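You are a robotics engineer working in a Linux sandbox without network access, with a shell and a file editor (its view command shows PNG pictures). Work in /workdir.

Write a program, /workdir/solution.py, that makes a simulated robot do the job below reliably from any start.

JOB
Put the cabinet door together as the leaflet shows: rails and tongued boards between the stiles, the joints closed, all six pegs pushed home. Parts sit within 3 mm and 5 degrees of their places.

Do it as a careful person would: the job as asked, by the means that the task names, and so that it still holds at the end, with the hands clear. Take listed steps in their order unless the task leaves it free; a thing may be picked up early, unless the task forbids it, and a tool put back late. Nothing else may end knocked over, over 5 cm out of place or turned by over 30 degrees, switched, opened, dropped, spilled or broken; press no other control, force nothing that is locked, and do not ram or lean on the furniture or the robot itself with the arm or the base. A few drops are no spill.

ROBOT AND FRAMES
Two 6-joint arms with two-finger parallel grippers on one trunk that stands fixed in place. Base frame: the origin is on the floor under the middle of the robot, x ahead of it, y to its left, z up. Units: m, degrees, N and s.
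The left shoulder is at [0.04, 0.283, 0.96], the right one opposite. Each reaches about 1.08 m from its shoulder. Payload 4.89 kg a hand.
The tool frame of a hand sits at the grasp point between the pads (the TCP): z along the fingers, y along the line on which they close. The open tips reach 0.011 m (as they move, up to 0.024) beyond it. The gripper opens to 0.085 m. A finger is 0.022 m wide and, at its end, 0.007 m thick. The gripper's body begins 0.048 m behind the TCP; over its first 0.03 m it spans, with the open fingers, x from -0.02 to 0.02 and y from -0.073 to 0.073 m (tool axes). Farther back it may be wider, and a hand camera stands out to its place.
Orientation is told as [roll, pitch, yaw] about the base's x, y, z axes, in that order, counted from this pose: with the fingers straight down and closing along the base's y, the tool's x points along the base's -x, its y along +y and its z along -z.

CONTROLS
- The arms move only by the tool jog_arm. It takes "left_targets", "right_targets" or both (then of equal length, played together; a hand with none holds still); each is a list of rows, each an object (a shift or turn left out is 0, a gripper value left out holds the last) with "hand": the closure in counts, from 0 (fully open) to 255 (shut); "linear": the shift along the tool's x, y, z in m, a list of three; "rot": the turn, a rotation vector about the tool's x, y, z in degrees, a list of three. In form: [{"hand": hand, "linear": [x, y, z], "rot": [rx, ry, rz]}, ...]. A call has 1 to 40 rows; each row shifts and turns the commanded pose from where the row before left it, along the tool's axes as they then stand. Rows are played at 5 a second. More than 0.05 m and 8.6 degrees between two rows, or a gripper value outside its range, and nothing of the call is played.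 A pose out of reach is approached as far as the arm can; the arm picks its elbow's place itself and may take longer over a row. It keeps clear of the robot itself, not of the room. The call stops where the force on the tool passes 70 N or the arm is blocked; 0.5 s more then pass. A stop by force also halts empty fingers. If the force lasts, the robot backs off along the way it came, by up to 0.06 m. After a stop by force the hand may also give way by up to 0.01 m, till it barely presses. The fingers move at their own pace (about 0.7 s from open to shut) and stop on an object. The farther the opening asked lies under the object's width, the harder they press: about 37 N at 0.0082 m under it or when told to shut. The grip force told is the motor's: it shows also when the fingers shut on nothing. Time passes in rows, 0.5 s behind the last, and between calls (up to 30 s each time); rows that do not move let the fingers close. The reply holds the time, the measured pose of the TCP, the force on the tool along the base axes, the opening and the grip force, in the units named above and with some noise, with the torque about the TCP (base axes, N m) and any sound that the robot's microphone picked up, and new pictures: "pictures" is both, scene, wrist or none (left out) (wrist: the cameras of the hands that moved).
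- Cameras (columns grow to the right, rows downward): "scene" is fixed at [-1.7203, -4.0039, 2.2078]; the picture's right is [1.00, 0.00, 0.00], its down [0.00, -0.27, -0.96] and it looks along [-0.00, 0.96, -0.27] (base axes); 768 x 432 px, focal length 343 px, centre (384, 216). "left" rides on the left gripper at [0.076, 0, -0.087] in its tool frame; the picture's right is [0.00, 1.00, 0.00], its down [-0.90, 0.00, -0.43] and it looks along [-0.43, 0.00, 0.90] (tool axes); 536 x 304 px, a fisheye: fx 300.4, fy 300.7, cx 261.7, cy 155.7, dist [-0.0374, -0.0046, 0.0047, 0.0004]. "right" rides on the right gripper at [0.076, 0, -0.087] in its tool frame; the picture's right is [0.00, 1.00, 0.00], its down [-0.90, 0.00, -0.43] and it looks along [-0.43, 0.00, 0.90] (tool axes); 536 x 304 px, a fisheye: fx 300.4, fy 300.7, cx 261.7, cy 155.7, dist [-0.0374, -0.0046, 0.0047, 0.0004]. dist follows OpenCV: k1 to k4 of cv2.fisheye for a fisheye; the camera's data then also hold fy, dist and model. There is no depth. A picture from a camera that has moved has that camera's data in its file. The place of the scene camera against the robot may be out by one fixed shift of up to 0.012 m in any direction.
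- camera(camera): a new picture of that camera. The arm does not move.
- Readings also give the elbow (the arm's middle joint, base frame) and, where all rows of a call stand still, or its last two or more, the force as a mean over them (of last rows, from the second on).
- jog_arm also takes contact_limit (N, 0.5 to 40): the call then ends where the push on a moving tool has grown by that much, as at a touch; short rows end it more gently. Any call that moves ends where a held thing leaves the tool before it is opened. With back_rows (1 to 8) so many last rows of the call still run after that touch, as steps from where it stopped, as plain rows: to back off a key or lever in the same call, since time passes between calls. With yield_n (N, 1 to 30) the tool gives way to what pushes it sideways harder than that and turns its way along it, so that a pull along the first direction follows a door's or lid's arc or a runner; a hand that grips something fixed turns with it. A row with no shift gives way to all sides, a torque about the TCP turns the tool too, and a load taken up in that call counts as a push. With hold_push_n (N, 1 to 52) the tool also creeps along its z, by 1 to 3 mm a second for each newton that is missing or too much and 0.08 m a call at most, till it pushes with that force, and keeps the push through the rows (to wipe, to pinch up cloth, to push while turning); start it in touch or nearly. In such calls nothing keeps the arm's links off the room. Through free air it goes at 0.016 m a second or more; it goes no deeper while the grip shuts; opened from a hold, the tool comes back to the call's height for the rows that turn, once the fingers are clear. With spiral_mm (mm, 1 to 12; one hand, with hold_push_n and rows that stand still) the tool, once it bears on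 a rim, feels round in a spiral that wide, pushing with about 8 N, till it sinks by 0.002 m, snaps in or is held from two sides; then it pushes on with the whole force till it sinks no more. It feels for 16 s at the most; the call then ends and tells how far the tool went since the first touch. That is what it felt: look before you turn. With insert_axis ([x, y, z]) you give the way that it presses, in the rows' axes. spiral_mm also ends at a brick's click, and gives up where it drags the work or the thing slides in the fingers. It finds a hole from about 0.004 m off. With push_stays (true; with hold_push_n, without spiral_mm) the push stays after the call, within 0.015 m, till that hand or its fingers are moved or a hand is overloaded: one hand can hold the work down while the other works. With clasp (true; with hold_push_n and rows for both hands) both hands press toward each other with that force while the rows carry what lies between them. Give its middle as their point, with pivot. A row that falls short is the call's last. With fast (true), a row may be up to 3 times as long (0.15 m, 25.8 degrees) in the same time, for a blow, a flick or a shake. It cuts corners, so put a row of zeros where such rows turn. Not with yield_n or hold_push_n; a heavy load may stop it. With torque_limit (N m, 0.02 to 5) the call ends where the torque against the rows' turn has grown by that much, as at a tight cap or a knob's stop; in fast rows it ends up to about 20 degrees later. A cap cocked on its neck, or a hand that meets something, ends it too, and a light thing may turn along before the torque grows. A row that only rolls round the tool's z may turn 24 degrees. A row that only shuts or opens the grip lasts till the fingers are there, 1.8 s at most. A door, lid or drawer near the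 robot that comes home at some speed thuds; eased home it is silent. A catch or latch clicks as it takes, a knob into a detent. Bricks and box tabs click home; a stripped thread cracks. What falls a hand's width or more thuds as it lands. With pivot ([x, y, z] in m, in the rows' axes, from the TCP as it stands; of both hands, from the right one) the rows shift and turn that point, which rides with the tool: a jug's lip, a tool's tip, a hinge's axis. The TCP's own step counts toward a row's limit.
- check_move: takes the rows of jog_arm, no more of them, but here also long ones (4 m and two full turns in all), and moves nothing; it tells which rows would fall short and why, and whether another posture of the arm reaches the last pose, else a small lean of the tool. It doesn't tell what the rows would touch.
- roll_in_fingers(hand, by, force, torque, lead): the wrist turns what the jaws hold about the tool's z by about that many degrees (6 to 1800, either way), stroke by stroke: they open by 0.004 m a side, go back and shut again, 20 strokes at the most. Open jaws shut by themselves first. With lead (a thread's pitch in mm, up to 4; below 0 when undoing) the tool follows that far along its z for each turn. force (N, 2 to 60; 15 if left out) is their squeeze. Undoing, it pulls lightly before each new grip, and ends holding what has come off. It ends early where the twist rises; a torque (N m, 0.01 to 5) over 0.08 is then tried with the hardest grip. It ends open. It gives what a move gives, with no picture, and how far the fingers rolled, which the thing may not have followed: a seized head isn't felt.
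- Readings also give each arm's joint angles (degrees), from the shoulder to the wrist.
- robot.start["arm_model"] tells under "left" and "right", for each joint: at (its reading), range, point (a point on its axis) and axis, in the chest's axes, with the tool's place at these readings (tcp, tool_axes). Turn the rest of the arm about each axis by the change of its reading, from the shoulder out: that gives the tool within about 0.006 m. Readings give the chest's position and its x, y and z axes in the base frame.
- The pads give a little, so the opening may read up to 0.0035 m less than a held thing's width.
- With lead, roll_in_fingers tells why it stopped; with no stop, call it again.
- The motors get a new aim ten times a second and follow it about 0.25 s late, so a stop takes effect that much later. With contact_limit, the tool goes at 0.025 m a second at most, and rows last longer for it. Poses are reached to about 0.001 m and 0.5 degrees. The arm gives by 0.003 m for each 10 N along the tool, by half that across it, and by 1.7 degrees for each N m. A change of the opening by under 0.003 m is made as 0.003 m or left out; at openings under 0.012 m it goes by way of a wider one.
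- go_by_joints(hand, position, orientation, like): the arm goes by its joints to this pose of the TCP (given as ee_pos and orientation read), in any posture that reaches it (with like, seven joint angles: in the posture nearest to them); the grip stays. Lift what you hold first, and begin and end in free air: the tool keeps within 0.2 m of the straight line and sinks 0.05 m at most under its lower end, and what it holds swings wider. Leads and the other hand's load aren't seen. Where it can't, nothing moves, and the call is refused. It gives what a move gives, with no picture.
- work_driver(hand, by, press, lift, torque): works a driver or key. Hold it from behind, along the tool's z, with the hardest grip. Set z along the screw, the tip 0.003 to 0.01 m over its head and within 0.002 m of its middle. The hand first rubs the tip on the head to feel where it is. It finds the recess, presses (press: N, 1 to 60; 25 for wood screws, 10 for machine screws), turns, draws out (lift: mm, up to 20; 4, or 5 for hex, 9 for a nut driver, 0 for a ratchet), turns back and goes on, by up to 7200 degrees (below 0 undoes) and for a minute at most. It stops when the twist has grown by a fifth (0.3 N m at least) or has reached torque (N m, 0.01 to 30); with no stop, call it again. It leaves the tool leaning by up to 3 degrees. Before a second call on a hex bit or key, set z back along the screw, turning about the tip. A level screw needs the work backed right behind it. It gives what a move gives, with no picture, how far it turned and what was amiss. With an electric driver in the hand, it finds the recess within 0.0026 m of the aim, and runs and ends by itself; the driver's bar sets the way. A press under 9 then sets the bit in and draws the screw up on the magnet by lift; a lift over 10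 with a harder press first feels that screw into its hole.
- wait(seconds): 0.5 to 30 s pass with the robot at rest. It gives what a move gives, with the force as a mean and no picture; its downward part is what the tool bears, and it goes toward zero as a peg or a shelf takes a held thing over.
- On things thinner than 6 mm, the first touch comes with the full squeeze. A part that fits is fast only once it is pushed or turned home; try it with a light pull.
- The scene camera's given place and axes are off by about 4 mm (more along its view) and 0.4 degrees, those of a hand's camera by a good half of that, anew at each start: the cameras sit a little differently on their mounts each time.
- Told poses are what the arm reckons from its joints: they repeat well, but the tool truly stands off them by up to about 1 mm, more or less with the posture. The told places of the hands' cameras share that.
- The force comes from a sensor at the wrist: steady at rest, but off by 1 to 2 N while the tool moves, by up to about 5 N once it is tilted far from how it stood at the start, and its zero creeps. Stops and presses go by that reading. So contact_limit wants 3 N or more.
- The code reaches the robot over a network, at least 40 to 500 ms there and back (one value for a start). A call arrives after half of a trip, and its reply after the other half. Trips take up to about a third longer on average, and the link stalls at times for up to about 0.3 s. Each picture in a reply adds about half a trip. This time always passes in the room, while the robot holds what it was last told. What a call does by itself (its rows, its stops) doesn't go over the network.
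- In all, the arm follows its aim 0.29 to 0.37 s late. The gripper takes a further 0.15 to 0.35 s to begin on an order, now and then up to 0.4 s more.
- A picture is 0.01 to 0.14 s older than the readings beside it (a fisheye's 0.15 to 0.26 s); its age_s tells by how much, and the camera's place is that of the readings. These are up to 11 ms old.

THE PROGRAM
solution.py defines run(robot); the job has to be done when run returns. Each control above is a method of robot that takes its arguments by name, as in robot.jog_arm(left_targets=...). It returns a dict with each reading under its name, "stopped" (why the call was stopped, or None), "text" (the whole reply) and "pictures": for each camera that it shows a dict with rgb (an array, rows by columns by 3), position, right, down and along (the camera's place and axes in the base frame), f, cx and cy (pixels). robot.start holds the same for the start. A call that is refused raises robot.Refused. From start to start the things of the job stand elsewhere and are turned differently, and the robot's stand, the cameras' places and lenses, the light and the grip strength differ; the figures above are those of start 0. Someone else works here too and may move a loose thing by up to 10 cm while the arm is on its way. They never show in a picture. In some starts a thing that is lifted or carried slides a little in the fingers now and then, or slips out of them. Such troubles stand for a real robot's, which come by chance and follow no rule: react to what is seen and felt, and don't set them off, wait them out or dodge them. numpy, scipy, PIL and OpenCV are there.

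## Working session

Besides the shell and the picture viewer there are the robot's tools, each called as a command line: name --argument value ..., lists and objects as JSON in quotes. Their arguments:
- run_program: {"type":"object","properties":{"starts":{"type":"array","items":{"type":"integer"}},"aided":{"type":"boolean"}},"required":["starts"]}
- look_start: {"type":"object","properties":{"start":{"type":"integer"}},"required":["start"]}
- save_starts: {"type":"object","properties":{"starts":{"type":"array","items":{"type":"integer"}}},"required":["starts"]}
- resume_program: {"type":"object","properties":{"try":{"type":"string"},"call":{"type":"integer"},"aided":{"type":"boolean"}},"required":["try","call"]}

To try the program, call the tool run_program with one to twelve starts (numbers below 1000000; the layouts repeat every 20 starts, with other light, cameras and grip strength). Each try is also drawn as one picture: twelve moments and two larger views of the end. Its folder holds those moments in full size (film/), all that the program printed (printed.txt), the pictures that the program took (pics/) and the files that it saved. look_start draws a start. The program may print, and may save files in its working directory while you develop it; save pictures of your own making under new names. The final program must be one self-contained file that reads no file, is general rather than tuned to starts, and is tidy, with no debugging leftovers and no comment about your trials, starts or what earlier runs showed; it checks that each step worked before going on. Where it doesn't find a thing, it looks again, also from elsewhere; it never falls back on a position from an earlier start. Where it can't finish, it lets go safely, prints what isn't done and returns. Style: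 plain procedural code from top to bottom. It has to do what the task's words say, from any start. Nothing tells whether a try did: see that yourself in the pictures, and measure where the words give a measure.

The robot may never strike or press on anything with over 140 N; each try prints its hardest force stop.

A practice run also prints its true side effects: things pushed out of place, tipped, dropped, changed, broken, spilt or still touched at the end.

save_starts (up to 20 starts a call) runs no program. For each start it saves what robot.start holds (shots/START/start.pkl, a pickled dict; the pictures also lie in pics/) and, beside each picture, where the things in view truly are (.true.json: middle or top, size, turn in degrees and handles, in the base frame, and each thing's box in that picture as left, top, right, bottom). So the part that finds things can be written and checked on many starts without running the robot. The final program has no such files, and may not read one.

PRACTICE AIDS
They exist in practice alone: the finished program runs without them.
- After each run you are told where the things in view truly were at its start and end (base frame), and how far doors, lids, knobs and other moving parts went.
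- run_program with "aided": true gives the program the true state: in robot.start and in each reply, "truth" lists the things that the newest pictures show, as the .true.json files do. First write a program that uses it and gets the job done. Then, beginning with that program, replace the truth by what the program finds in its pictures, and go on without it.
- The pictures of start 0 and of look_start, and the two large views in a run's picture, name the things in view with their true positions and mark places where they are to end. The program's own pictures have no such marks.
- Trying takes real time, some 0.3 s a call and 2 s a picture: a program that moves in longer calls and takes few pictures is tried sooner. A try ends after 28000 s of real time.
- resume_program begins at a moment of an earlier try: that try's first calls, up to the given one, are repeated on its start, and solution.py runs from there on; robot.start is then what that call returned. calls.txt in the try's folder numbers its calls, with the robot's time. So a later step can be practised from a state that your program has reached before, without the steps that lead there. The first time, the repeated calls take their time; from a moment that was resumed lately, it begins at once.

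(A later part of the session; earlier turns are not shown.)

```bash
cd /workdir && cat src/40_find.py src/50_handle.py
```

```text
# ---------------------------------------------------------------- finding the parts

CLEAR_SIGHT = np.array([-np.sin(15 * DEGREE), 0, np.cos(15 * DEGREE)])
GOOD_MATCH, FAIR_MATCH, POOR_MATCH = 0.6, 0.42, 0.2


def take_view(hand):
    picture = S.robot.camera(camera=hand)["pictures"][hand]
    return make_view(picture, hand, tool_pose(hand), opening(hand))


def viewpoint(point, height, hands=HANDS, swivel=0.0, least_lean=0):
    """The hand and the most upright pose from which a camera at this height has a clear sight of a point."""
    heights = height_map(S.parts)
    hands = sorted(hands, key=lambda hand: np.linalg.norm(point - ARM_BASE[hand]))
    for lean, hand in itertools.product(np.arange(least_lean, 45, 8) * DEGREE, hands):
        frame = leaning_frame(S.ahead + swivel, lean, bearing(point - ARM_BASE[hand]))
        ray = frame[:3, :3] @ CLEAR_SIGHT
        frame[:3, 3] = point + ray * height / ray[2] - frame[:3, :3] @ CAMERA
        if slack(hand, frame) > 0.01 and clearance(frame, hand_points(OPEN), heights) > 0.02:
            return hand, frame
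    return None


def views_of(point, height, **how):
    """A view of a point on the bench as a list, which is empty where no arm gets there."""
    found = viewpoint(point, height, **how)
    if not found:
        return []
    travel(*found)
    return [take_view(found[0])]


def views_around(point, height):
    """Views of a point from three sides."""
    return [view for swivel, lean in ((70, 0), (0, 20), (-70, 0))
            for view in views_of(point, height, swivel=swivel * DEGREE, least_lean=lean)]


def plausible(views, part):
    """Whether the part could lie at its pose, and a stile has or lacks the knob there as it should."""
    if not propped(part) and covered(known_parts(part), to_world(part.pose, part.points - 0.008 * part.normals)).mean() > 0.3:
        return False
    if not part.kind.endswith("stile"):
        return True
    shades = shade(views, part, [KNOB, (-KNOB[0], -KNOB[1], KNOB[2])])
    return shades[0] < 0.6 if part.kind == "knobbed stile" else np.all(shades > 0.6)


def search(views, centre, radius, least=GOOD_MATCH):
    """Looks for all lost parts in these views, the long ones first."""
    for kind in COUNT:
        lost = [part for part in parts_of(kind) if part.lost and part.offset is None]
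        if not lost:
            continue
        free = exposed(lost[0], [part for part in S.parts if part.offset is not None and lost[0] is S.door])
        model, finds = replace(lost[0], points=lost[0].points[free], normals=lost[0].normals[free]), []
        for pose, flip in itertools.product(likely_poses(views, model, centre, radius, len(lost) + 4),
                                            (0, np.pi) if kind.endswith("stile") else (0,)):
            trial = replace(model, pose=pose + [0, 0, flip])
            fit(views, [trial], known_parts())
            share, shown = match(views, trial, known_parts())
            if share > least and shown > 0.5:
                finds.append((share, trial))
        for _, trial in sorted(finds, key=lambda find: -find[0]):
            if lost and plausible(views, trial):
                part = min(lost, key=lambda p: np.linalg.norm(p.pose[:2] - trial.pose[:2]))
                part.pose, part.lost = trial.pose, False
                lost.remove(part)
        move_along()


def update(views, parts, focus=None):
    """Refits those of the parts that these views show well. Those that are not where they were count as lost."""
    for part in sorted((p for p in parts if not p.lost and p.offset is None), key=lambda p: p is not focus):
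        before, least = part.pose, 0.12 if part is focus else 0.35
        if any(len(visible_outline(view, part, known_parts())[0]) > least * len(part.points) for view in views):
            fit(views, [part], known_parts(part))
            share, shown = match(views, part, known_parts())
            if share < FAIR_MATCH:
                part.pose, part.lost = before, shown > 0.5 or part is focus
        elif part is focus:
            part.lost = True
    move_along()


def sweep(sides):
    """Views of the near and the far half of the bench, at these distances to the left of the kit's middle."""
    views = []
    for i, side in enumerate(sides):
        for depth, lean in ((-0.13, -12), (0.14, 8))[::(-1) ** i]:
            views += views_of(S.middle + turn(S.ahead) @ [depth, side, 0], 0.4, least_lean=lean)
    return views


def find_lost():
    """Looks again for the lost parts: where they last lay, then from other sides, then all over the bench."""
    for swivel, height in ((0, 0.32), (50 * DEGREE, 0.28), (-50 * DEGREE, 0.36)):
        for part in S.parts:
            views = views_of(centre_of(part), height, swivel=swivel) if part.lost else []
            if views:
                update(views, S.parts)
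                search(views, centre_of(part), 0.2)
    if any(part.lost for part in S.parts):
        views = sweep((0.3, 0.1, -0.1, -0.3))
        update(views, S.parts)
        search(views, S.middle, 0.65)
    for part in S.parts:
        if part.lost:
            part.fallen = part.offset is None
            raise Trouble(f"a {part.kind} is not to be found")


def find_edge(views):
    """The bench's near edge: the bearing of its inward normal, and its distance from the robot."""
    corners = np.concatenate([corners_of(part) for part in known_parts()])
    step, middle = 0.003, corners.mean(0)
    grid = plane_grid(middle, 0.6, step, 0)
    colours, best = mosaic(views, grid), (0, S.ahead, (corners @ heading(S.ahead)).min())
    for ahead in S.ahead + np.arange(-25, 25, 0.5) * DEGREE:
        inward, along = heading(ahead), heading(ahead + np.pi / 2)
        depths = (corners @ inward).min() + np.arange(-0.18, 0.006, step)
        points = depths[:, None, None] * inward + (middle @ along + np.arange(-0.35, 0.35, 0.01))[:, None] * along
        rows = np.stack([sample(colours[..., c], (points - grid[0, 0])[..., :2] / step) for c in range(3)], -1)
        contrast = np.median(np.nan_to_num(np.linalg.norm(rows[2:] - rows[:-2], axis=-1)), axis=1)
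        best = max(best, (contrast.max(), ahead, depths[contrast.argmax() + 1]))
    return best[1:]


def map_bench(views):
    """Notes where parts may be laid down, and where the leaflet and other strange things stand."""
    S.ahead, S.edge = find_edge(views)
    origin, step = [0, 0, S.ahead], 0.005
    S.hub = to_world(origin, [S.edge + 0.03, to_local(origin, S.middle)[1], 0])
    corners = to_local(origin, np.concatenate([corners_of(part) for part in known_parts()]))
    (_, right, _), (far, left, _) = corners.min(0), corners.max(0)
    grid = plane_grid(S.middle, 0.75, step, 0)
    depth, side, _ = np.moveaxis(to_local(origin, grid), -1, 0)
    light = np.nan_to_num(mosaic(views, grid)[..., 1:].mean(-1))
    bare = (depth > S.edge + 0.04) & (cv2.dilate(covered(known_parts(), grid).astype(np.uint8), np.ones((11, 11))) == 0)
    usual = np.median(light[bare & (depth < far) & (side > right) & (side < left)])
    for _ in range(13):
        if abs(np.median(light[(depth > S.edge + 0.02) & (depth < far) & (np.abs(side - right + 0.015) < step)]) - usual) < 0.4:
            right -= 0.01
    S.off_bench = np.ones(MAP_SHAPE, np.uint8)
    paint(S.off_bench, to_world(origin, box_corners(((S.edge - 0.005, right, 0), (far + 0.04, left + 0.02, 0)))), 0)
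    bright = cv2.morphologyEx((bare & (light > usual + 0.45)).astype(np.uint8), cv2.MORPH_CLOSE, np.ones((9, 9)))
    bright = cv2.morphologyEx(bright, cv2.MORPH_OPEN, np.ones((5, 5)))
    count, labels = cv2.connectedComponents(cv2.dilate(bright, np.ones((9, 9))))
    for label in range(1, count):
        paint(S.obstacles, grid[labels * bright == label], TALL)
    S.obstacles = cv2.dilate(S.obstacles, np.ones((11, 11)))


def feel_bench():
    """Measures the bench's height by touching a free spot with the shut fingers."""
    hand = min(HANDS, key=lambda h: np.linalg.norm(S.middle - ARM_BASE[h]))
    spots = plane_grid(S.middle, 0.2, 0.02, 0).reshape(-1, 3)
    for spot in sorted(spots, key=lambda point: np.linalg.norm(point - S.hub - 0.1 * heading(S.ahead))):
        frame = tool_frame(spot + finger_reach(SHUT) * UP, S.ahead)
        on_bench = not S.off_bench[map_cells(spot + box_corners(post(0, 0, 0.03, 0)))].any()
        if on_bench and slack(hand, frame) > 0.03 and not covered(S.parts, spot + box_points(post(0, 0, 0.035, 0), 0.01)).any():
            travel(hand, shifted(frame, 0.07 * UP), SHUT)
            if touch_down(hand, frame):
                height = S.aim[hand][2, 3] - finger_reach(SHUT)
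                S.bench = height if abs(height - S.bench) < 0.008 else S.bench
            go(hand, shifted(frame, 0.07 * UP))
            return


def look_here(hand, part):
    """Refits a part, and what else is in sight, from where the hand stands."""
    view = take_view(hand)
    update([view], S.parts, part)
    if part.lost:
        raise Trouble(f"the {part.kind} is not where it was")
    return view


def survey():
    """Finds the parts and the bench, and measures how the cameras sit on the hands."""
    views = sweep([0.0])
    search(views, S.middle, 0.45, least=0.1)
    stiles = [centre_of(part) for part in known_parts() if part.kind.endswith("stile")]
    if stiles:
        S.ahead, _ = find_edge(views)
        S.middle = to_world([0, 0, S.ahead], [0.82, np.mean(stiles, 0) @ heading(S.ahead + np.pi / 2), 0])
    views += sweep([0.26]) + sweep([-0.12, -0.32])
    search(views, S.middle, 0.65, least=0.1)
    if not known_parts():
        raise Trouble("no part of the door is in sight")
    fit(views, known_parts(), calibrate=True, reaches=(0.007, 0.005, 0.004, 0.003, 0.002))
    for part in known_parts():
        part.lost = part.kind.endswith("stile") or match(views, part, known_parts())[0] < GOOD_MATCH
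    search(views, S.middle, 0.65)
    find_lost()
    map_bench(views)
    for hand in HANDS[::-1]:
        for swivel, height in ((85, 0.21), (0, 0.19), (-85, 0.21)):
            views += views_of(centre_of(parts_of("knobbed stile")[0]), height, hands=[hand], swivel=swivel * DEGREE)
    feel_bench()
    fit(views, S.parts, calibrate=True, reaches=(0.004, 0.003, 0.002, 0.002))


# ---------------------------------------------------------------- moving loose parts

TIP_GAP = 0.0035
CARRY_GRIPS = {"rail": (0, -0.02, 0.02, -0.04, 0.04), "board": (0, -0.02, 0.02, -0.04, 0.04),
               "plain stile": (0, -0.018, 0.018, -0.035, 0.035), "knobbed stile": (0.005, -0.015, 0.025, -0.03)}
PEG_LEANS = {"peg": (0, 40, -50), "crosswise peg": (0, 12, -12)}


def footprint(kind, along=0.0, across=0.0):
    length, width, _ = SIZE[kind]
    return grown(((-length / 2, -width / 2, 0), (length / 2, width / 2, 0)), along, across)


def elbow_room(kind, pose):
    """Points all over the place that a part and the fingers at it take up."""
    return to_world(pose, box_points(footprint(kind, 0.012, 0.026), 0.008))


def reaches(hand, frames):
    """Whether the hand gets to these poses, and to the places above them from which it comes."""
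    return (slack(hand, frames) > 0) & (slack(hand, shifted(frames, HOVER * UP)) > 0)


@functools.lru_cache
def grasps_of(kind, offsets, rises):
    """Poses of the tool, in a part's frame, that take it across its width, and how awkward each is."""
    frames, costs, width = [], [], SIZE[kind][1]
    leans = PEG_LEANS.get(kind, (0, 8, -8, 16, -16, 24, -24, 32, -32))
    for offset, rise, lean, yaw in itertools.product(offsets, rises, np.radians(leans), (0, np.pi)):
        frame = tool_frame(np.zeros(3), yaw, lean)
        tip_height = TIP_GAP + rise + FINGER_HALF * abs(np.sin(lean))
        frame[:3, 3] = [offset, 0, 0.013] + frame[:3, 2] * ((0.013 - tip_height) / np.cos(lean) - finger_reach(width))
        frames.append(frame)
        costs.append(abs(offset - offsets[0]) / 0.025 + rise / 0.005 + abs(lean) / (10 * DEGREE))
    alone, frames = new_part(kind, (0, 0, 0)), np.array(frames)
    free = clearance(part_frame(alone.pose) @ frames, hand_points(width + 0.014), height_map([alone])) > 0.002
    return frames[free], np.array(costs)[free]


def openings_at(hand, kind, pose, grasps, heights):
    """For each grasp, the opening with which the hand gets at a part in this pose, or 0."""
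    frames = part_frame(pose) @ grasps
    fits, widths = reaches(hand, frames), np.zeros(len(frames))
    fits[fits] = clearance(shifted(frames[fits], HOVER * UP), hand_points(OPEN), heights) > 0
    for width in SIZE[kind][1] + np.array([0.009, 0.015, 0.024]):
        fits[fits] = clearance(frames[fits], hand_points(width), heights) > 0.002
        widths[fits] = width
    return widths


def best_grasp(part, start, goals, heights, hands=HANDS, offsets=None, known=None):
    """The handiest grasp that serves both at the start and at one of the goals, or None.

    known holds the openings at poses that have been tried before.
    """
    rises = (0, 0.005) if propped(part) and part in S.parts else (0,)
    grasps, costs = grasps_of(part.kind, offsets or CARRY_GRIPS[part.kind], rises)
    best, known = None, {} if known is None else known
    for hand, goal in itertools.product(hands, goals):
        for pose in (start, goal):
            if (hand, *pose) not in known:
                known[(hand, *pose)] = openings_at(hand, part.kind, pose, grasps, heights)
            if not known[(hand, *pose)].any():
                break
        else:
            total = costs.copy()
            for pose in (start, goal):
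                frames, widths = part_frame(pose) @ grasps, known[(hand, *pose)]
                total += np.where(widths > 0, 50 * (SIZE[part.kind][1] + 0.024 - widths), np.inf)
                total += 0.3 * np.abs(posture(hand, frames)[3]) - 30 * np.minimum(slack(hand, frames), 0.03)
            i = total.argmin()
            if total[i] < (best.cost if best else np.inf):
                best = SimpleNamespace(hand=hand, grasp=grasps[i], goal=np.array(goal), cost=total[i], action=carry,
                                       widths=(known[(hand, *start)][i], known[(hand, *goal)][i]))
    return best


def best_drag(part, goal, heights):
    """A way to draw a part along the bench with a finger tip on its top, or None."""
    if abs(wrap(goal[2] - part.pose[2])) > 1e-6:
        return None
    shift = np.array([*(goal[:2] - part.pose[:2]), 0])
    steps = np.linspace(0, 1, int(np.linalg.norm(shift) / 0.015) + 2)[:, None] * shift
    swept = to_world(part.pose, box_points(footprint(part.kind), 0.012)) + steps[1:, None]
    if heights[map_cells(swept)].any():
        return None
    top, own = to_world(part.pose, [0, 0, SIZE[part.kind][2]]), height_map([part])
    for lean, hand, swivel in itertools.product(np.array([0, 15, 25, 35, 42, 48]) * DEGREE, HANDS, (0, np.pi / 2, -np.pi / 2)):
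        toward = bearing(top - ARM_BASE[hand])
        frame = tip_pose(top, toward + swivel, lean, toward)
        frames = shifted(np.repeat([frame], len(steps), 0), steps)
        if (reaches(hand, frames).all() and clearance(frame, hand_points(SHUT), own) > -0.002
                and clearance(frames, hand_points(SHUT), heights).min() > 0.004):
            return SimpleNamespace(hand=hand, frame=shifted(frame, -top), goal=np.array(goal), action=drag)
    return None


def hover_over(part, hand, frame, alone=True):
    """Brings the hand over the pose at which it is to meet a part, and checks that the part still lies there."""
    before = part.pose
    travel(hand, shifted(frame, HOVER * UP), alone=alone)
    view = look_here(hand, part)
    moved = relative(before, part.pose)
    if np.hypot(*moved[:2]) > 0.008 or abs(moved[2]) > 4 * DEGREE:
        raise Trouble(f"the {part.kind} has moved")
    return view


def close_in(hand, frame, width):
    """Lowers the fingers to a pose beside a part; backs off if they land on something."""
    set_fingers(hand, width)
    if not go(hand, frame, 0.005, contact_limit=7):
        go(hand, shifted(frame, HOVER * UP))
        raise Trouble("the fingers landed on something")


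def let_go(hand, width):
    set_fingers(hand, width)
    S.held[hand] = None
    go(hand, shifted(S.aim[hand], HOVER * UP), 0.02)


def grip(part, plan, alone=True):
    """Takes hold of a part where it lies, and sees how it sits in the fingers."""
    hand, width = plan.hand, SIZE[part.kind][1]
    hover_over(part, hand, part_frame(part.pose) @ plan.grasp, alone)
    close_in(hand, part_frame(part.pose) @ plan.grasp, plan.widths[0])
    set_fingers(hand, SHUT)
    views = [take_view(hand)]
    fit(views, [part], known_parts(part), reaches=(0.007, 0.003, 0.002))
    if not -0.004 < opening(hand) - width < 0.002 or match(views, part, known_parts())[0] < POOR_MATCH:
        part.lost = True
        let_go(hand, plan.widths[0])
        raise Trouble(f"the {part.kind} is not in the fingers as it should be")
    pose = tool_pose(hand)
    pose[2, 3] = S.aim[hand][2, 3]
    take_hold(hand, part, np.linalg.inv(part_frame(part.pose)) @ pose)


def lay_down(hand, pose, width):
    """Carries the held part to a pose and lets go of it, unless it lands on something. Tells whether it did let go."""
    part, target = S.held[hand].part, part_frame(pose) @ S.held[hand].grasp
    travel(hand, shifted(target, 0.025 * UP))
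    go(hand, target, 0.003, contact_limit=9)
    if S.aim[hand][2, 3] - target[2, 3] > 0.008 and holds(hand):
        return False
    part.pose = pose
    let_go(hand, width)
    set_fingers(hand, OPEN)
    look_here(hand, part)
    return True


def carry(part, plan):
    """Lifts a part and lays it down at the plan's goal. If something is in the way, it goes back and that place is shunned."""
    grip(part, plan)
    if not lay_down(plan.hand, plan.goal, plan.widths[1]):
        lay_down(plan.hand, part.pose, plan.widths[0])
        paint(S.off_bench, to_world(plan.goal, box_corners(footprint(part.kind))), 1)
        S.scene = to_world(plan.goal, [0, 0, 0])
        raise Trouble(f"something lies where the {part.kind} should go")


def pose_in_hand(hand):
    frame = tool_pose(hand) @ np.linalg.inv(S.held[hand].grasp)
    return np.array([*frame[:2, 3], bearing(frame[:3, 0])])


def drag(part, plan):
    """Draws a part along the bench with a finger tip on its top."""
    hand, lift = plan.hand, SIZE[part.kind][2] * UP
    hover_over(part, hand, shifted(plan.frame, centre_of(part) + lift))
    set_fingers(hand, SHUT)
    if not touch_down(hand, shifted(plan.frame, centre_of(part) + lift)):
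        part.lost = True
        raise Trouble(f"the finger missed the {part.kind}")
    pressed = shifted(S.aim[hand], -0.002 * UP)
    drawn = shifted(pressed, [*(plan.goal[:2] - part.pose[:2]), 0])
    move(hand, [pressed] + line(hand, pressed, drawn, 0.008))
    part.pose = plan.goal
    go(hand, shifted(S.aim[hand], HOVER * UP), 0.02)
    set_fingers(hand, OPEN)
    look_here(hand, part)


def spots_for(part, barred, goal_yaw):
    """Poses at which a part would lie on the bench, with a margin to the barred cells of the map."""
    depths, sides = np.meshgrid(np.arange(-0.3, 0.3, 0.01), np.arange(-0.6, 0.6, 0.025))
    grid = S.middle + np.stack([depths, sides, 0 * sides], -1).reshape(-1, 3) @ turn(S.ahead).T
    barred = (barred > 0) | (S.off_bench > 0)
    grid, outline, spots = grid[~barred[map_cells(grid)]], box_points(footprint(part.kind, 0.012, 0.016), 0.02), []
    for yaw in (part.pose[2], *(goal_yaw + np.arange(12) * np.pi / 6)):
        free = ~barred[map_cells(grid[:, None] + outline @ turn(yaw).T)].any(1)
        spots += [(x, y, yaw) for x, y, _ in grid[free]]
    return np.reshape(spots, (-1, 3))


def remoteness(spots):
    """How far these spots lie beyond the easy reach of the nearer arm."""
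    distance = np.min([np.linalg.norm(spots[..., :2] - ARM_BASE[hand][:2], axis=-1) for hand in HANDS], axis=0)
    return np.maximum(distance - 0.86, 0)


def staging_move(part, goals, heights, known):
    """A move to a spot from which the part can be carried to a goal, or else to one within easier reach."""
    spots = spots_for(part, heights, goals[0][2])
    away = np.linalg.norm(spots[:, :2] - part.pose[:2], axis=1)
    costs = away + 0.5 * np.linalg.norm(spots[:, :2] - goals[0][:2], axis=1) + 3 * remoteness(spots)
    if not best_grasp(part, part.pose, [part.pose], heights, known=known):
        costs[spots[:, 2] != part.pose[2]] = np.inf
    spots = [spots[i] for i in np.argsort(costs)[:1500] if costs[i] < np.inf and away[i] > 0.015]
    for direct, spot in itertools.product((True, False), spots):
        if best_grasp(part, spot, goals if direct else [spot], heights, known=known):
            plan = best_grasp(part, part.pose, [spot], heights, known=known) or best_drag(part, spot, heights)
            if plan:
                return plan
    return None


def set_aside(part, place):
    """Moves a loose part off a place, to where it stays out of the way for longest."""
    heights, goal_yaw = height_map(parts_but(part)), S.site[2] + (np.pi if part.kind.endswith("stile") else np.pi / 2)
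    barred, needed = heights.copy(), np.zeros(MAP_SHAPE, np.uint8)
    paint(barred, place, TALL)
    for urgency, (kind, seat) in enumerate([step for step in S.steps if step[0] != "knobbed stile"][::-1]):
        for out in (0, FEEDS[kind].start):
            paint(needed, elbow_room(kind, compose(S.site, np.add(seat, (0, out, 0)))), 8 + urgency)
    spots, outline, known = spots_for(part, barred, goal_yaw), box_points(footprint(part.kind, 0.005, 0.005), 0.025), {}
    costs = np.array([0.06 * needed[map_cells(to_world(spot, outline))].max() for spot in spots])
    costs += 0.5 * np.linalg.norm(spots[:, :2] - part.pose[:2], axis=1) + 2 * remoteness(spots)
    costs += 0.03 * np.abs(wrap(spots[:, 2] - goal_yaw))
    for spot in spots[np.argsort(costs)]:
        plan = best_grasp(part, part.pose, [spot], heights, known=known) or best_drag(part, spot, heights)
        if plan:
            return plan.action(part, plan)
    raise Trouble(f"no room to set the {part.kind} aside")


def bring(part, goals):
    """Lays a part down at one of these poses, which all take up the same place, after clearing that place."""
    place = elbow_room(part.kind, goals[0])
    for other in parts_but(part, S.door, *parts_of("peg block")):
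        if covered([other], place).any():
            set_aside(other, place)
    for _ in range(4):
        heights, known = height_map(parts_but(part)), {}
        plan = best_grasp(part, part.pose, goals, heights, known=known)
        if plan:
            return carry(part, plan)
        plan = staging_move(part, goals, heights, known)
        if not plan:
            break
        plan.action(part, plan)
    raise Trouble(f"no way to bring the {part.kind} to its place")
```

```bash
cd /workdir && cat src/60_fit.py
```

```text
# ---------------------------------------------------------------- joining the parts

# Where the parts belong, in the frame of the plain stile.
SEATS = {
    "rail": [(x, 0.082, np.pi / 2) for x in JOINTS],
    "board": [(x, 0.082, np.pi / 2) for x in (0.100, 0.048, -0.100, -0.048)],
    "knobbed stile": [(0, 0.164, np.pi)],
}
# start: how far out from its seat a part is laid down. gate: how far out it is when it catches on a corner.
# end: how far out the fingers let go of it. grips: where they hold it. face, top: how far from its middle and
# how high the face is that is then pressed. width, force: the opening and the push for that.
# sag: how far the hand bears down for each newton, against riding up.
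FEEDS = {
    "rail": SimpleNamespace(start=0.040, gate=0.027, end=0.0, grips=(0.04, -0.04, 0.025, -0.025),
                            face=0.090, top=TENON_TOP, width=0.013, force=52, sag=0.00011),
    "board": SimpleNamespace(start=0.144, gate=0.120, end=0.070, grips=(0.04, -0.04),
                             face=0.068, top=TENON_TIP, width=0.020, force=38, sag=0.00011),
    "knobbed stile": SimpleNamespace(start=0.040, gate=0.027, end=0.012, grips=(-0.036, 0.036, -0.05),
                                     face=0.022, top=0.022, width=0.016, force=52, sag=0.00019),
}
BACKING_WIDTH, SPREAD_WIDTH = 0.07, 0.034
# How far the backing hand may stand off the line of the push, and lean. Too much of both would fold a finger tip.
STANCES = ((0, 27), (0, 20), (0, 12), (0, 34), (0.015, 12), (0.015, 20), (0.015, 27), (0, 41), (0.028, 12), (0.028, 20), (0.015, 34))
GIVE = 0.0007  # m for each newton, of both arms together


def choose_site():
    """Picks the plain stile's place along the bench's near edge: clear of the peg block and handy for both arms."""
    yard = Part("yard", np.zeros(3), [((-0.199, -0.05, 0), (0.199, 0.23, 0))], None, None)
    outlines = [(part, to_world(part.pose, part.points)) for part in S.parts if not part.kind.endswith("stile")]
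    best = np.inf, None
    for side in np.arange(-0.25, 0.25, 0.005):
        yard.pose = compose([*S.hub[:2], S.ahead - np.pi / 2], (side, 0.005, 0))
        cost = max(np.linalg.norm(centre_of(yard) - ARM_BASE[hand]) for hand in HANDS)
        cost += sum(1 if part.kind == "peg block" else 0.02 for part, points in outlines if covered([yard], points).any())
        best = min(best, (cost, tuple(yard.pose)))
    S.site = np.array(best[1])
    S.hub = to_world(S.site, [0, 0.06, 0])


def stile_is_bare():
    return len(S.door.boxes) == 1 and all(part.offset is None for part in S.parts)


def lay_stile():
    """Brings the plain stile to its place, as long as nothing has entered it."""
    off = relative(S.site, S.door.pose)
    if stile_is_bare() and (np.hypot(*off[:2]) > 0.008 or abs(off[2]) > 2 * DEGREE):
        bring(S.door, [S.site])


def stile_has_moved(hand):
    """Whether the camera of the hand that backs the plain stile shows it off its pose."""
    views, stile = [take_view(hand)], new_part("plain stile", S.door.pose)
    fit(views, [stile], known_parts(S.door))
    share, shown = match(views, stile, known_parts(S.door))
    return shown > 0 and (share < FAIR_MATCH or abs(relative(S.door.pose, stile.pose)[0]) > 0.003)


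def outward():
    """The direction from the plain stile toward the knobbed one."""
    return heading(S.door.pose[2] + np.pi / 2)


def seat_poses(kind, seat, side=0.0, out=0.0):
    """The poses of a part that stands so far off its seat; rails and boards fit either way round."""
    flips = (0,) if kind.endswith("stile") else (0, np.pi)
    return [compose(S.door.pose, np.add(seat, (side, out, flip))) for flip in flips]


def seat_pose(part, seat, side=0.0, out=0.0):
    return min(seat_poses(part.kind, seat, side, out), key=lambda pose: abs(wrap(pose[2] - part.pose[2])))


def seat_error(part, seat):
    """How far a part stands from its seat: along the stile, out from it, and in its turn."""
    error = relative(S.door.pose, part.pose) - seat
    error[2] = wrap(error[2], 2 * np.pi if part.kind.endswith("stile") else np.pi)
    return error


def in_line(part, seat):
    """Whether a part lies on the way along which it slides into its seat."""
    side, out, turned = seat_error(part, seat)
    return abs(side) < 0.008 and -0.005 < out < FEEDS[part.kind].start + 0.007 and abs(turned) < 5 * DEGREE


def pressing_hand(x):
    """The hand that works on the far side of the door at this place along the stile."""
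    return min(HANDS, key=lambda hand: np.linalg.norm(to_world(S.door.pose, [x, 0.2, 0]) - ARM_BASE[hand]))


def most_upright(hand, frames):
    """The first of these poses that the hand reaches with ease, or else the one that it reaches best."""
    return max(frames, key=lambda f: min(slack(hand, f), slack(hand, shifted(f, HOVER * UP)), 0.01))


def finger_pose(x, face, lean, width, top=None):
    """The tool's pose at which its finger tips just touch the back of the plain stile,
    or, from the far side, a face of this height."""
    frame = tool_frame(np.zeros(3), np.pi / 2, lean)
    height = TIP_GAP + FINGER_HALF * np.sin(lean)
    if top is None:
        y = face - FINGER_HALF * np.cos(lean)
    else:
        y = face + FINGER_HALF / np.cos(lean) + (top - height) * np.tan(lean)
    frame[:3, 3] = [x, y, height] - frame[:3, 2] * finger_reach(width)
    return part_frame(S.door.pose) @ frame


def backing_pose(hand, x, offset, busy):
    """Where a hand can stand at the plain stile, with a finger to each side of x, while the other works at the busy poses.

    The offset counts from the stile's back. If the hand stands well already, it stays.
    """
    busy, heights, options = [*busy, *shifted(busy, HOVER * UP)], height_map(parts_of("peg block")), []
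    for shift, lean in STANCES:
        frame = shifted(finger_pose(np.clip(x - shift * SIDE[hand], -0.132, 0.132), -0.022, lean * DEGREE, BACKING_WIDTH), offset)
        frames = np.array([frame, shifted(frame, HOVER * UP - 0.008 * outward())])
        room = min(arm_gap(hand, frames, busy), slack(hand, frames).min(), 0.005)
        room -= 0.1 * (clearance(frame, hand_points(BACKING_WIDTH), heights) < 0)
        stays = bool(S.backing) and np.abs(frame - S.backing.frame).max() < 0.007 and room > 0.002
        options.append((stays, room, frame))
    return max(options, key=lambda option: option[:2])[::2]


def take_positions(hand, busy, width, x, lead=-0.001, on_top=False):
    """Brings one hand over the first of the poses at which it is to work, and the other one to the plain stile.

    That one stands behind the stile and pushes it forward by lead, or else holds it down from above.
    """
    offset, retreat = (0.04 * outward() + 0.011 * UP, 0.015 * UP) if on_top else (lead * outward(), -(0.009 + lead) * outward())
    backer = OTHER[hand]
    stays, frame = backing_pose(backer, x, offset, busy)
    if not stays:
        stand_back(backer)
    travel(hand, shifted(busy[0], HOVER * UP), width, alone=False)
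    if not S.backing:
        travel(backer, shifted(frame, retreat + HOVER * UP), BACKING_WIDTH, alone=False)
        close_in(backer, shifted(frame, retreat), BACKING_WIDTH)
    S.backing = SimpleNamespace(hand=backer, frame=frame, retreat=retreat)
    go(backer, frame, 0.004)


def relocate(views, part, poses):
    """Fits a part from where it should be, then from other poses, and keeps the one that the views bear out best."""
    trials, before = [], part.pose
    for part.pose in poses:
        fit(views, [part], known_parts(part))
        share, shown = match(views, part, known_parts())
        if share > (GOOD_MATCH if trials else FAIR_MATCH):
            trials.append((share + 0.5 * (shown > 0), tuple(part.pose)))
        trials.append((0, tuple(before)))
        if share > 0.75 and shown > 0:
            break
    score, pose = max(trials)
    part.pose, part.lost = np.array(pose), score == 0


def relocate_door(views):
    relocate(views, S.door, [compose(S.door.pose, (x, y, 0)) for x in (0, -0.007, 0.007) for y in (0, -0.007, 0.007)])
    move_along()
    if S.door.lost:
        raise Trouble("the door is not where it was")


def true_up(views, others):
    """Takes the door's pose from the plain stile alone, as the rails may stand a little askew."""
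    stile = new_part("plain stile", S.door.pose)
    fit(views, [stile], [replace(S.door, boxes=S.door.boxes[1:]), *others], reaches=(0.004, 0.003, 0.002, 0.002))
    S.door.pose = stile.pose


def inspect(part, seat):
    """Looks at a part and the door together, so that they are measured against each other."""
    way, out, offset = FEEDS[part.kind], seat_error(part, seat)[1], relative(S.door.pose, part.pose)
    shifts = sorted(np.arange(0, way.start + 0.01, 0.007) - out, key=abs)
    for swivel in np.array([0, 40, -40]) * DEGREE:
        middle = to_world(S.door.pose, [seat[0], 0.07 + out / 2, 0])
        views = views_of(middle, 0.24, hands=[pressing_hand(seat[0])], swivel=swivel)
        relocate_door(views)
        relocate(views, part, [compose(S.door.pose, offset + [0, shift, 0]) for shift in shifts])
        if not part.lost:
            true_up(views, [part])
            part.offset = relative(S.door.pose, part.pose) if seat_error(part, seat)[1] < way.gate - 0.004 else None
            return update(views, parts_but(part, S.door))
    part.offset = None
    raise Trouble(f"the {part.kind} is not where it was")


def widen_gap(hand, seat):
    """Spreads the fingers between an outer board and the middle rail, at both ends, so that the inner board finds room."""
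    frames = [finger_pose(seat[0] + 0.0005 * np.sign(seat[0]), 0.115, lean * DEGREE, SPREAD_WIDTH, 0.01) for lean in (0, 8, 16, 24)]
    far = most_upright(hand, shifted(frames, 0.004 * UP))
    near = shifted(far, -0.07 * outward())
    travel(hand, shifted(near, HOVER * UP), 0.014)
    close_in(hand, near, 0.014)
    for width, onward in ((SPREAD_WIDTH - 0.002, far), (SPREAD_WIDTH, shifted(far, HOVER * UP))):
        set_fingers(hand, width)
        set_fingers(hand, 0.02)
        go(hand, onward, 0.012)


def slide(hand, seat, offsets, sag=0.0, **options):
    """Slides the held part through these offsets (side, out) from its seat, and tells the push that it then meets."""
    held, frames, before = S.held[hand], [S.aim[hand]], tool_force(hand)
    for offset in offsets:
        corner = shifted(part_frame(seat_pose(held.part, seat, *offset)) @ held.grasp, -sag * UP)
        frames += [frames[-1]] + line(hand, frames[-1], corner, 0.004)
    arrived = move(hand, frames[2:], **options)
    held.part.pose = pose_in_hand(hand)
    return (tool_force(hand) - before) @ outward() if arrived else np.inf


def thread_board(hand, seat):
    """Leads a board past the corners of its neighbours, and tells whether that worked.

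    The outer board of a bay passes with room to spare and is then laid against its rail. The inner one feels for its gap.
    """
    way, outer = FEEDS["board"], np.sign(seat[0]) / 1000
    if abs(seat[0]) > 0.07:
        path = [(-3 * outer, way.start), (-3 * outer, way.gate - 0.006), (1.5 * outer, way.gate - 0.008), (outer, way.end)]
        return slide(hand, seat, path, contact_limit=15) < 10
    for side in outer * np.array([0, 0.9, -0.9, 1.8, -1.8]):
        slide(hand, seat, [(side, way.gate + 0.012)], contact_limit=10)
        if slide(hand, seat, [(side, way.gate - 0.01)]) < 4.5:
            return slide(hand, seat, [(side, way.end)], contact_limit=15) < 10
    return False


def take_for_sliding(part, seat, out, on_top=False):
    """Grips a part that is to slide until it stands so far out from its seat, with the other hand at the door."""
    hand, way, goal = pressing_hand(seat[0]), FEEDS[part.kind], seat_pose(part, seat, 0, out)
    grips = tuple(g for g in way.grips if g * heading(goal[2]) @ outward() > -0.01)
    plan = best_grasp(part, part.pose, [goal], height_map(parts_but(part, S.door)), [hand], grips)
    if not plan:
        raise Trouble(f"no grasp to slide the {part.kind}")
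    busy = [part_frame(pose) @ plan.grasp for pose in (part.pose, goal)]
    take_positions(hand, busy, OPEN, to_local(S.door.pose, busy[1][:3, 3])[0], on_top=on_top)
    door, plan.widths = S.door.pose, np.minimum(plan.widths, SIZE[part.kind][1] + 0.015)
    grip(part, plan, alone=False)
    S.door.pose = door
    return hand


def feed(part, seat, side):
    """Slides a part that lies in front of its seat toward it, and tells whether it is ready to be pressed home."""
    way, ready = FEEDS[part.kind], True
    hand = take_for_sliding(part, seat, way.end)
    if stile_is_bare() and stile_has_moved(OTHER[hand]):
        let_go(hand, SIZE[part.kind][1] + 0.007)
        S.door.lost = True
        raise Trouble("the plain stile has moved")
    if part.kind == "board":
        ready = thread_board(hand, seat)
    else:
        slide(hand, seat, [(side, way.start - 0.002), (side, way.end)], 0.0008, contact_limit=25)
    side, out, _ = seat_error(part, seat)
    caught = not ready and out > way.gate - 0.014
    if caught:
        slide(hand, seat, [(side, way.start)], contact_limit=15)
    let_go(hand, SIZE[part.kind][1] + 0.007)
    part.offset = None if caught else relative(S.door.pose, part.pose)
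    if caught and abs(seat[0]) < 0.07:
        widen_gap(hand, seat)
    return ready


def draw_back(part, seat):
    """Pulls a part that has caught on its way in back to where it started."""
    start = FEEDS[part.kind].start
    hand = take_for_sliding(part, seat, start, on_top=True)
    slide(hand, seat, [(seat_error(part, seat)[0], start + 0.005), (0, start)])
    let_go(hand, SIZE[part.kind][1] + 0.007)


def press(part, seat, x, out, force):
    """Pushes a part that stands at most so far out toward its seat, against the other hand, until the push has this force.

    The other hand first makes up for what the door has given way so far. A firm push also sets the part square.
    """
    hand, way = pressing_hand(x), FEEDS[part.kind]
    lead = np.clip(0.002 - relative(S.site, compose(S.door.pose, (x, 0, 0)))[1], 0, 0.004)
    face, rest = seat[1] + way.face + lead + 0.007, out if out < 0.04 else 0.005
    far, near = (most_upright(hand, [finger_pose(x, face + gap, lean * DEGREE, way.width, way.top) for lean in (0, 8, 16, 24, 30)])
                 for gap in (out, rest))
    take_positions(hand, [far, near, shifted(near, -(rest + 0.007) * outward())], way.width, x, lead)
    close_in(hand, far, way.width)
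    idle, push, depth, arrived = tool_force(hand), 0, 0, True
    if rest < out:
        go(hand, near, 0.005, contact_limit=10)
    start = S.aim[hand]
    while arrived and push < force - 4 and depth < rest + 0.02 + GIVE * force:
        depth += min(GIVE * (force - push), 0.022)
        sag = way.sag * min(push + 12, force)
        arrived = go(hand, shifted(start, -depth * outward() - sag * UP), 0.0045)
        push = max((tool_force(hand) - idle) @ outward(), 0)
    free = shifted(S.aim[hand], (0.007 + GIVE * push) * outward())
    free[2, 3] = start[2, 3]
    move(hand, line(hand, S.aim[hand], free, 0.006) + [free] + line(hand, free, shifted(free, HOVER * UP), 0.025))
    part.pose = seat_pose(part, seat)
    part.offset = relative(S.door.pose, part.pose)


def square_rails():
    """Presses again on any rail whose free tenon has been pushed aside."""
    for _ in range(5):
        views = views_of(to_world(S.door.pose, [0, 0.075, 0]), 0.24)
        relocate_door(views)
        true_up(views, [])
        rails = [new_part("rail", compose(S.door.pose, seat)) for seat in SEATS["rail"]]
        fit(views, rails, [new_part("plain stile", S.door.pose)], reaches=(0.005, 0.004, 0.003, 0.002))
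        errors = [seat_error(rail, seat) for rail, seat in zip(rails, SEATS["rail"])]
        offsets = [side - TENON_HOLE * turned for side, _, turned in errors]
        worst = np.abs(offsets).argmax()
        if abs(offsets[worst]) < 0.0012:
            return
        press(rails[worst], SEATS["rail"][worst], JOINTS[worst] + offsets[worst], 0.001, 56)


def join(part, seat):
    """From now on the part counts as a piece of the door."""
    door = S.door
    part.pose = compose(door.pose, seat)
    points, normals = to_local(door.pose, to_world(part.pose, part.points)), part.normals @ turn(seat[2]).T
    own, new = exposed(door, [part]), exposed(part, [door])
    door.points = np.concatenate([door.points[own], points[new]])
    door.normals = np.concatenate([door.normals[own], normals[new]])
    for box in part.boxes:
        corners = to_local(door.pose, to_world(part.pose, box_corners(box)))
        door.boxes.append((corners.min(0), corners.max(0)))
    S.parts.remove(part)


def fit_part(kind, seat):
    """Brings the nearest part of a kind into a seat, and sees that it is home and square.

    The knobbed stile has three joints, and if a push on its middle is not enough, it is walked in end by end.
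    """
    way, sides, force, at_end = FEEDS[kind], itertools.cycle((0, 0.0012, -0.0012)), 48, False
    lay_stile()
    front = to_world(S.door.pose, [seat[0], seat[1] + way.start / 2, 0])
    part = min(parts_of(kind), key=lambda p: np.linalg.norm(centre_of(p) - front))
    for _ in range(20):
        if in_line(part, seat) or part.offset is not None:
            inspect(part, seat)
        side, out, turned = seat_error(part, seat)
        joints = np.array(JOINTS[::2] if kind == "knobbed stile" else seat[:1])
        gaps = out + (joints - seat[0]) * turned
        askew = {"rail": abs(turned) > 0.5 * DEGREE, "board": False, "knobbed stile": abs(side) > 0.0016}[kind]
        if not in_line(part, seat) and part.offset is None:
            bring(part, seat_poses(kind, seat, -0.003 * np.sign(seat[0]) * (abs(seat[0]) == 0.1), way.start))
        elif out > way.start - 0.007:
            if feed(part, seat, next(sides)):
                press(part, seat, seat[0], 0.003 + (way.end if kind == "board" else way.gate), way.force)
        elif gaps.max() > way.gate - 0.002 or not in_line(part, seat):
            draw_back(part, seat)
        elif gaps.max() > 0.0008 or askew:
            at_end = kind == "knobbed stile" and (gaps.max() > 0.003 or not at_end)
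            force = min(force + 2, 60)
            press(part, seat, 0.88 * joints[gaps.argmax()] if at_end else seat[0], max(gaps.max(), 0), force)
        else:
            return join(part, seat)
    raise Trouble(f"the {kind} does not go home")
```

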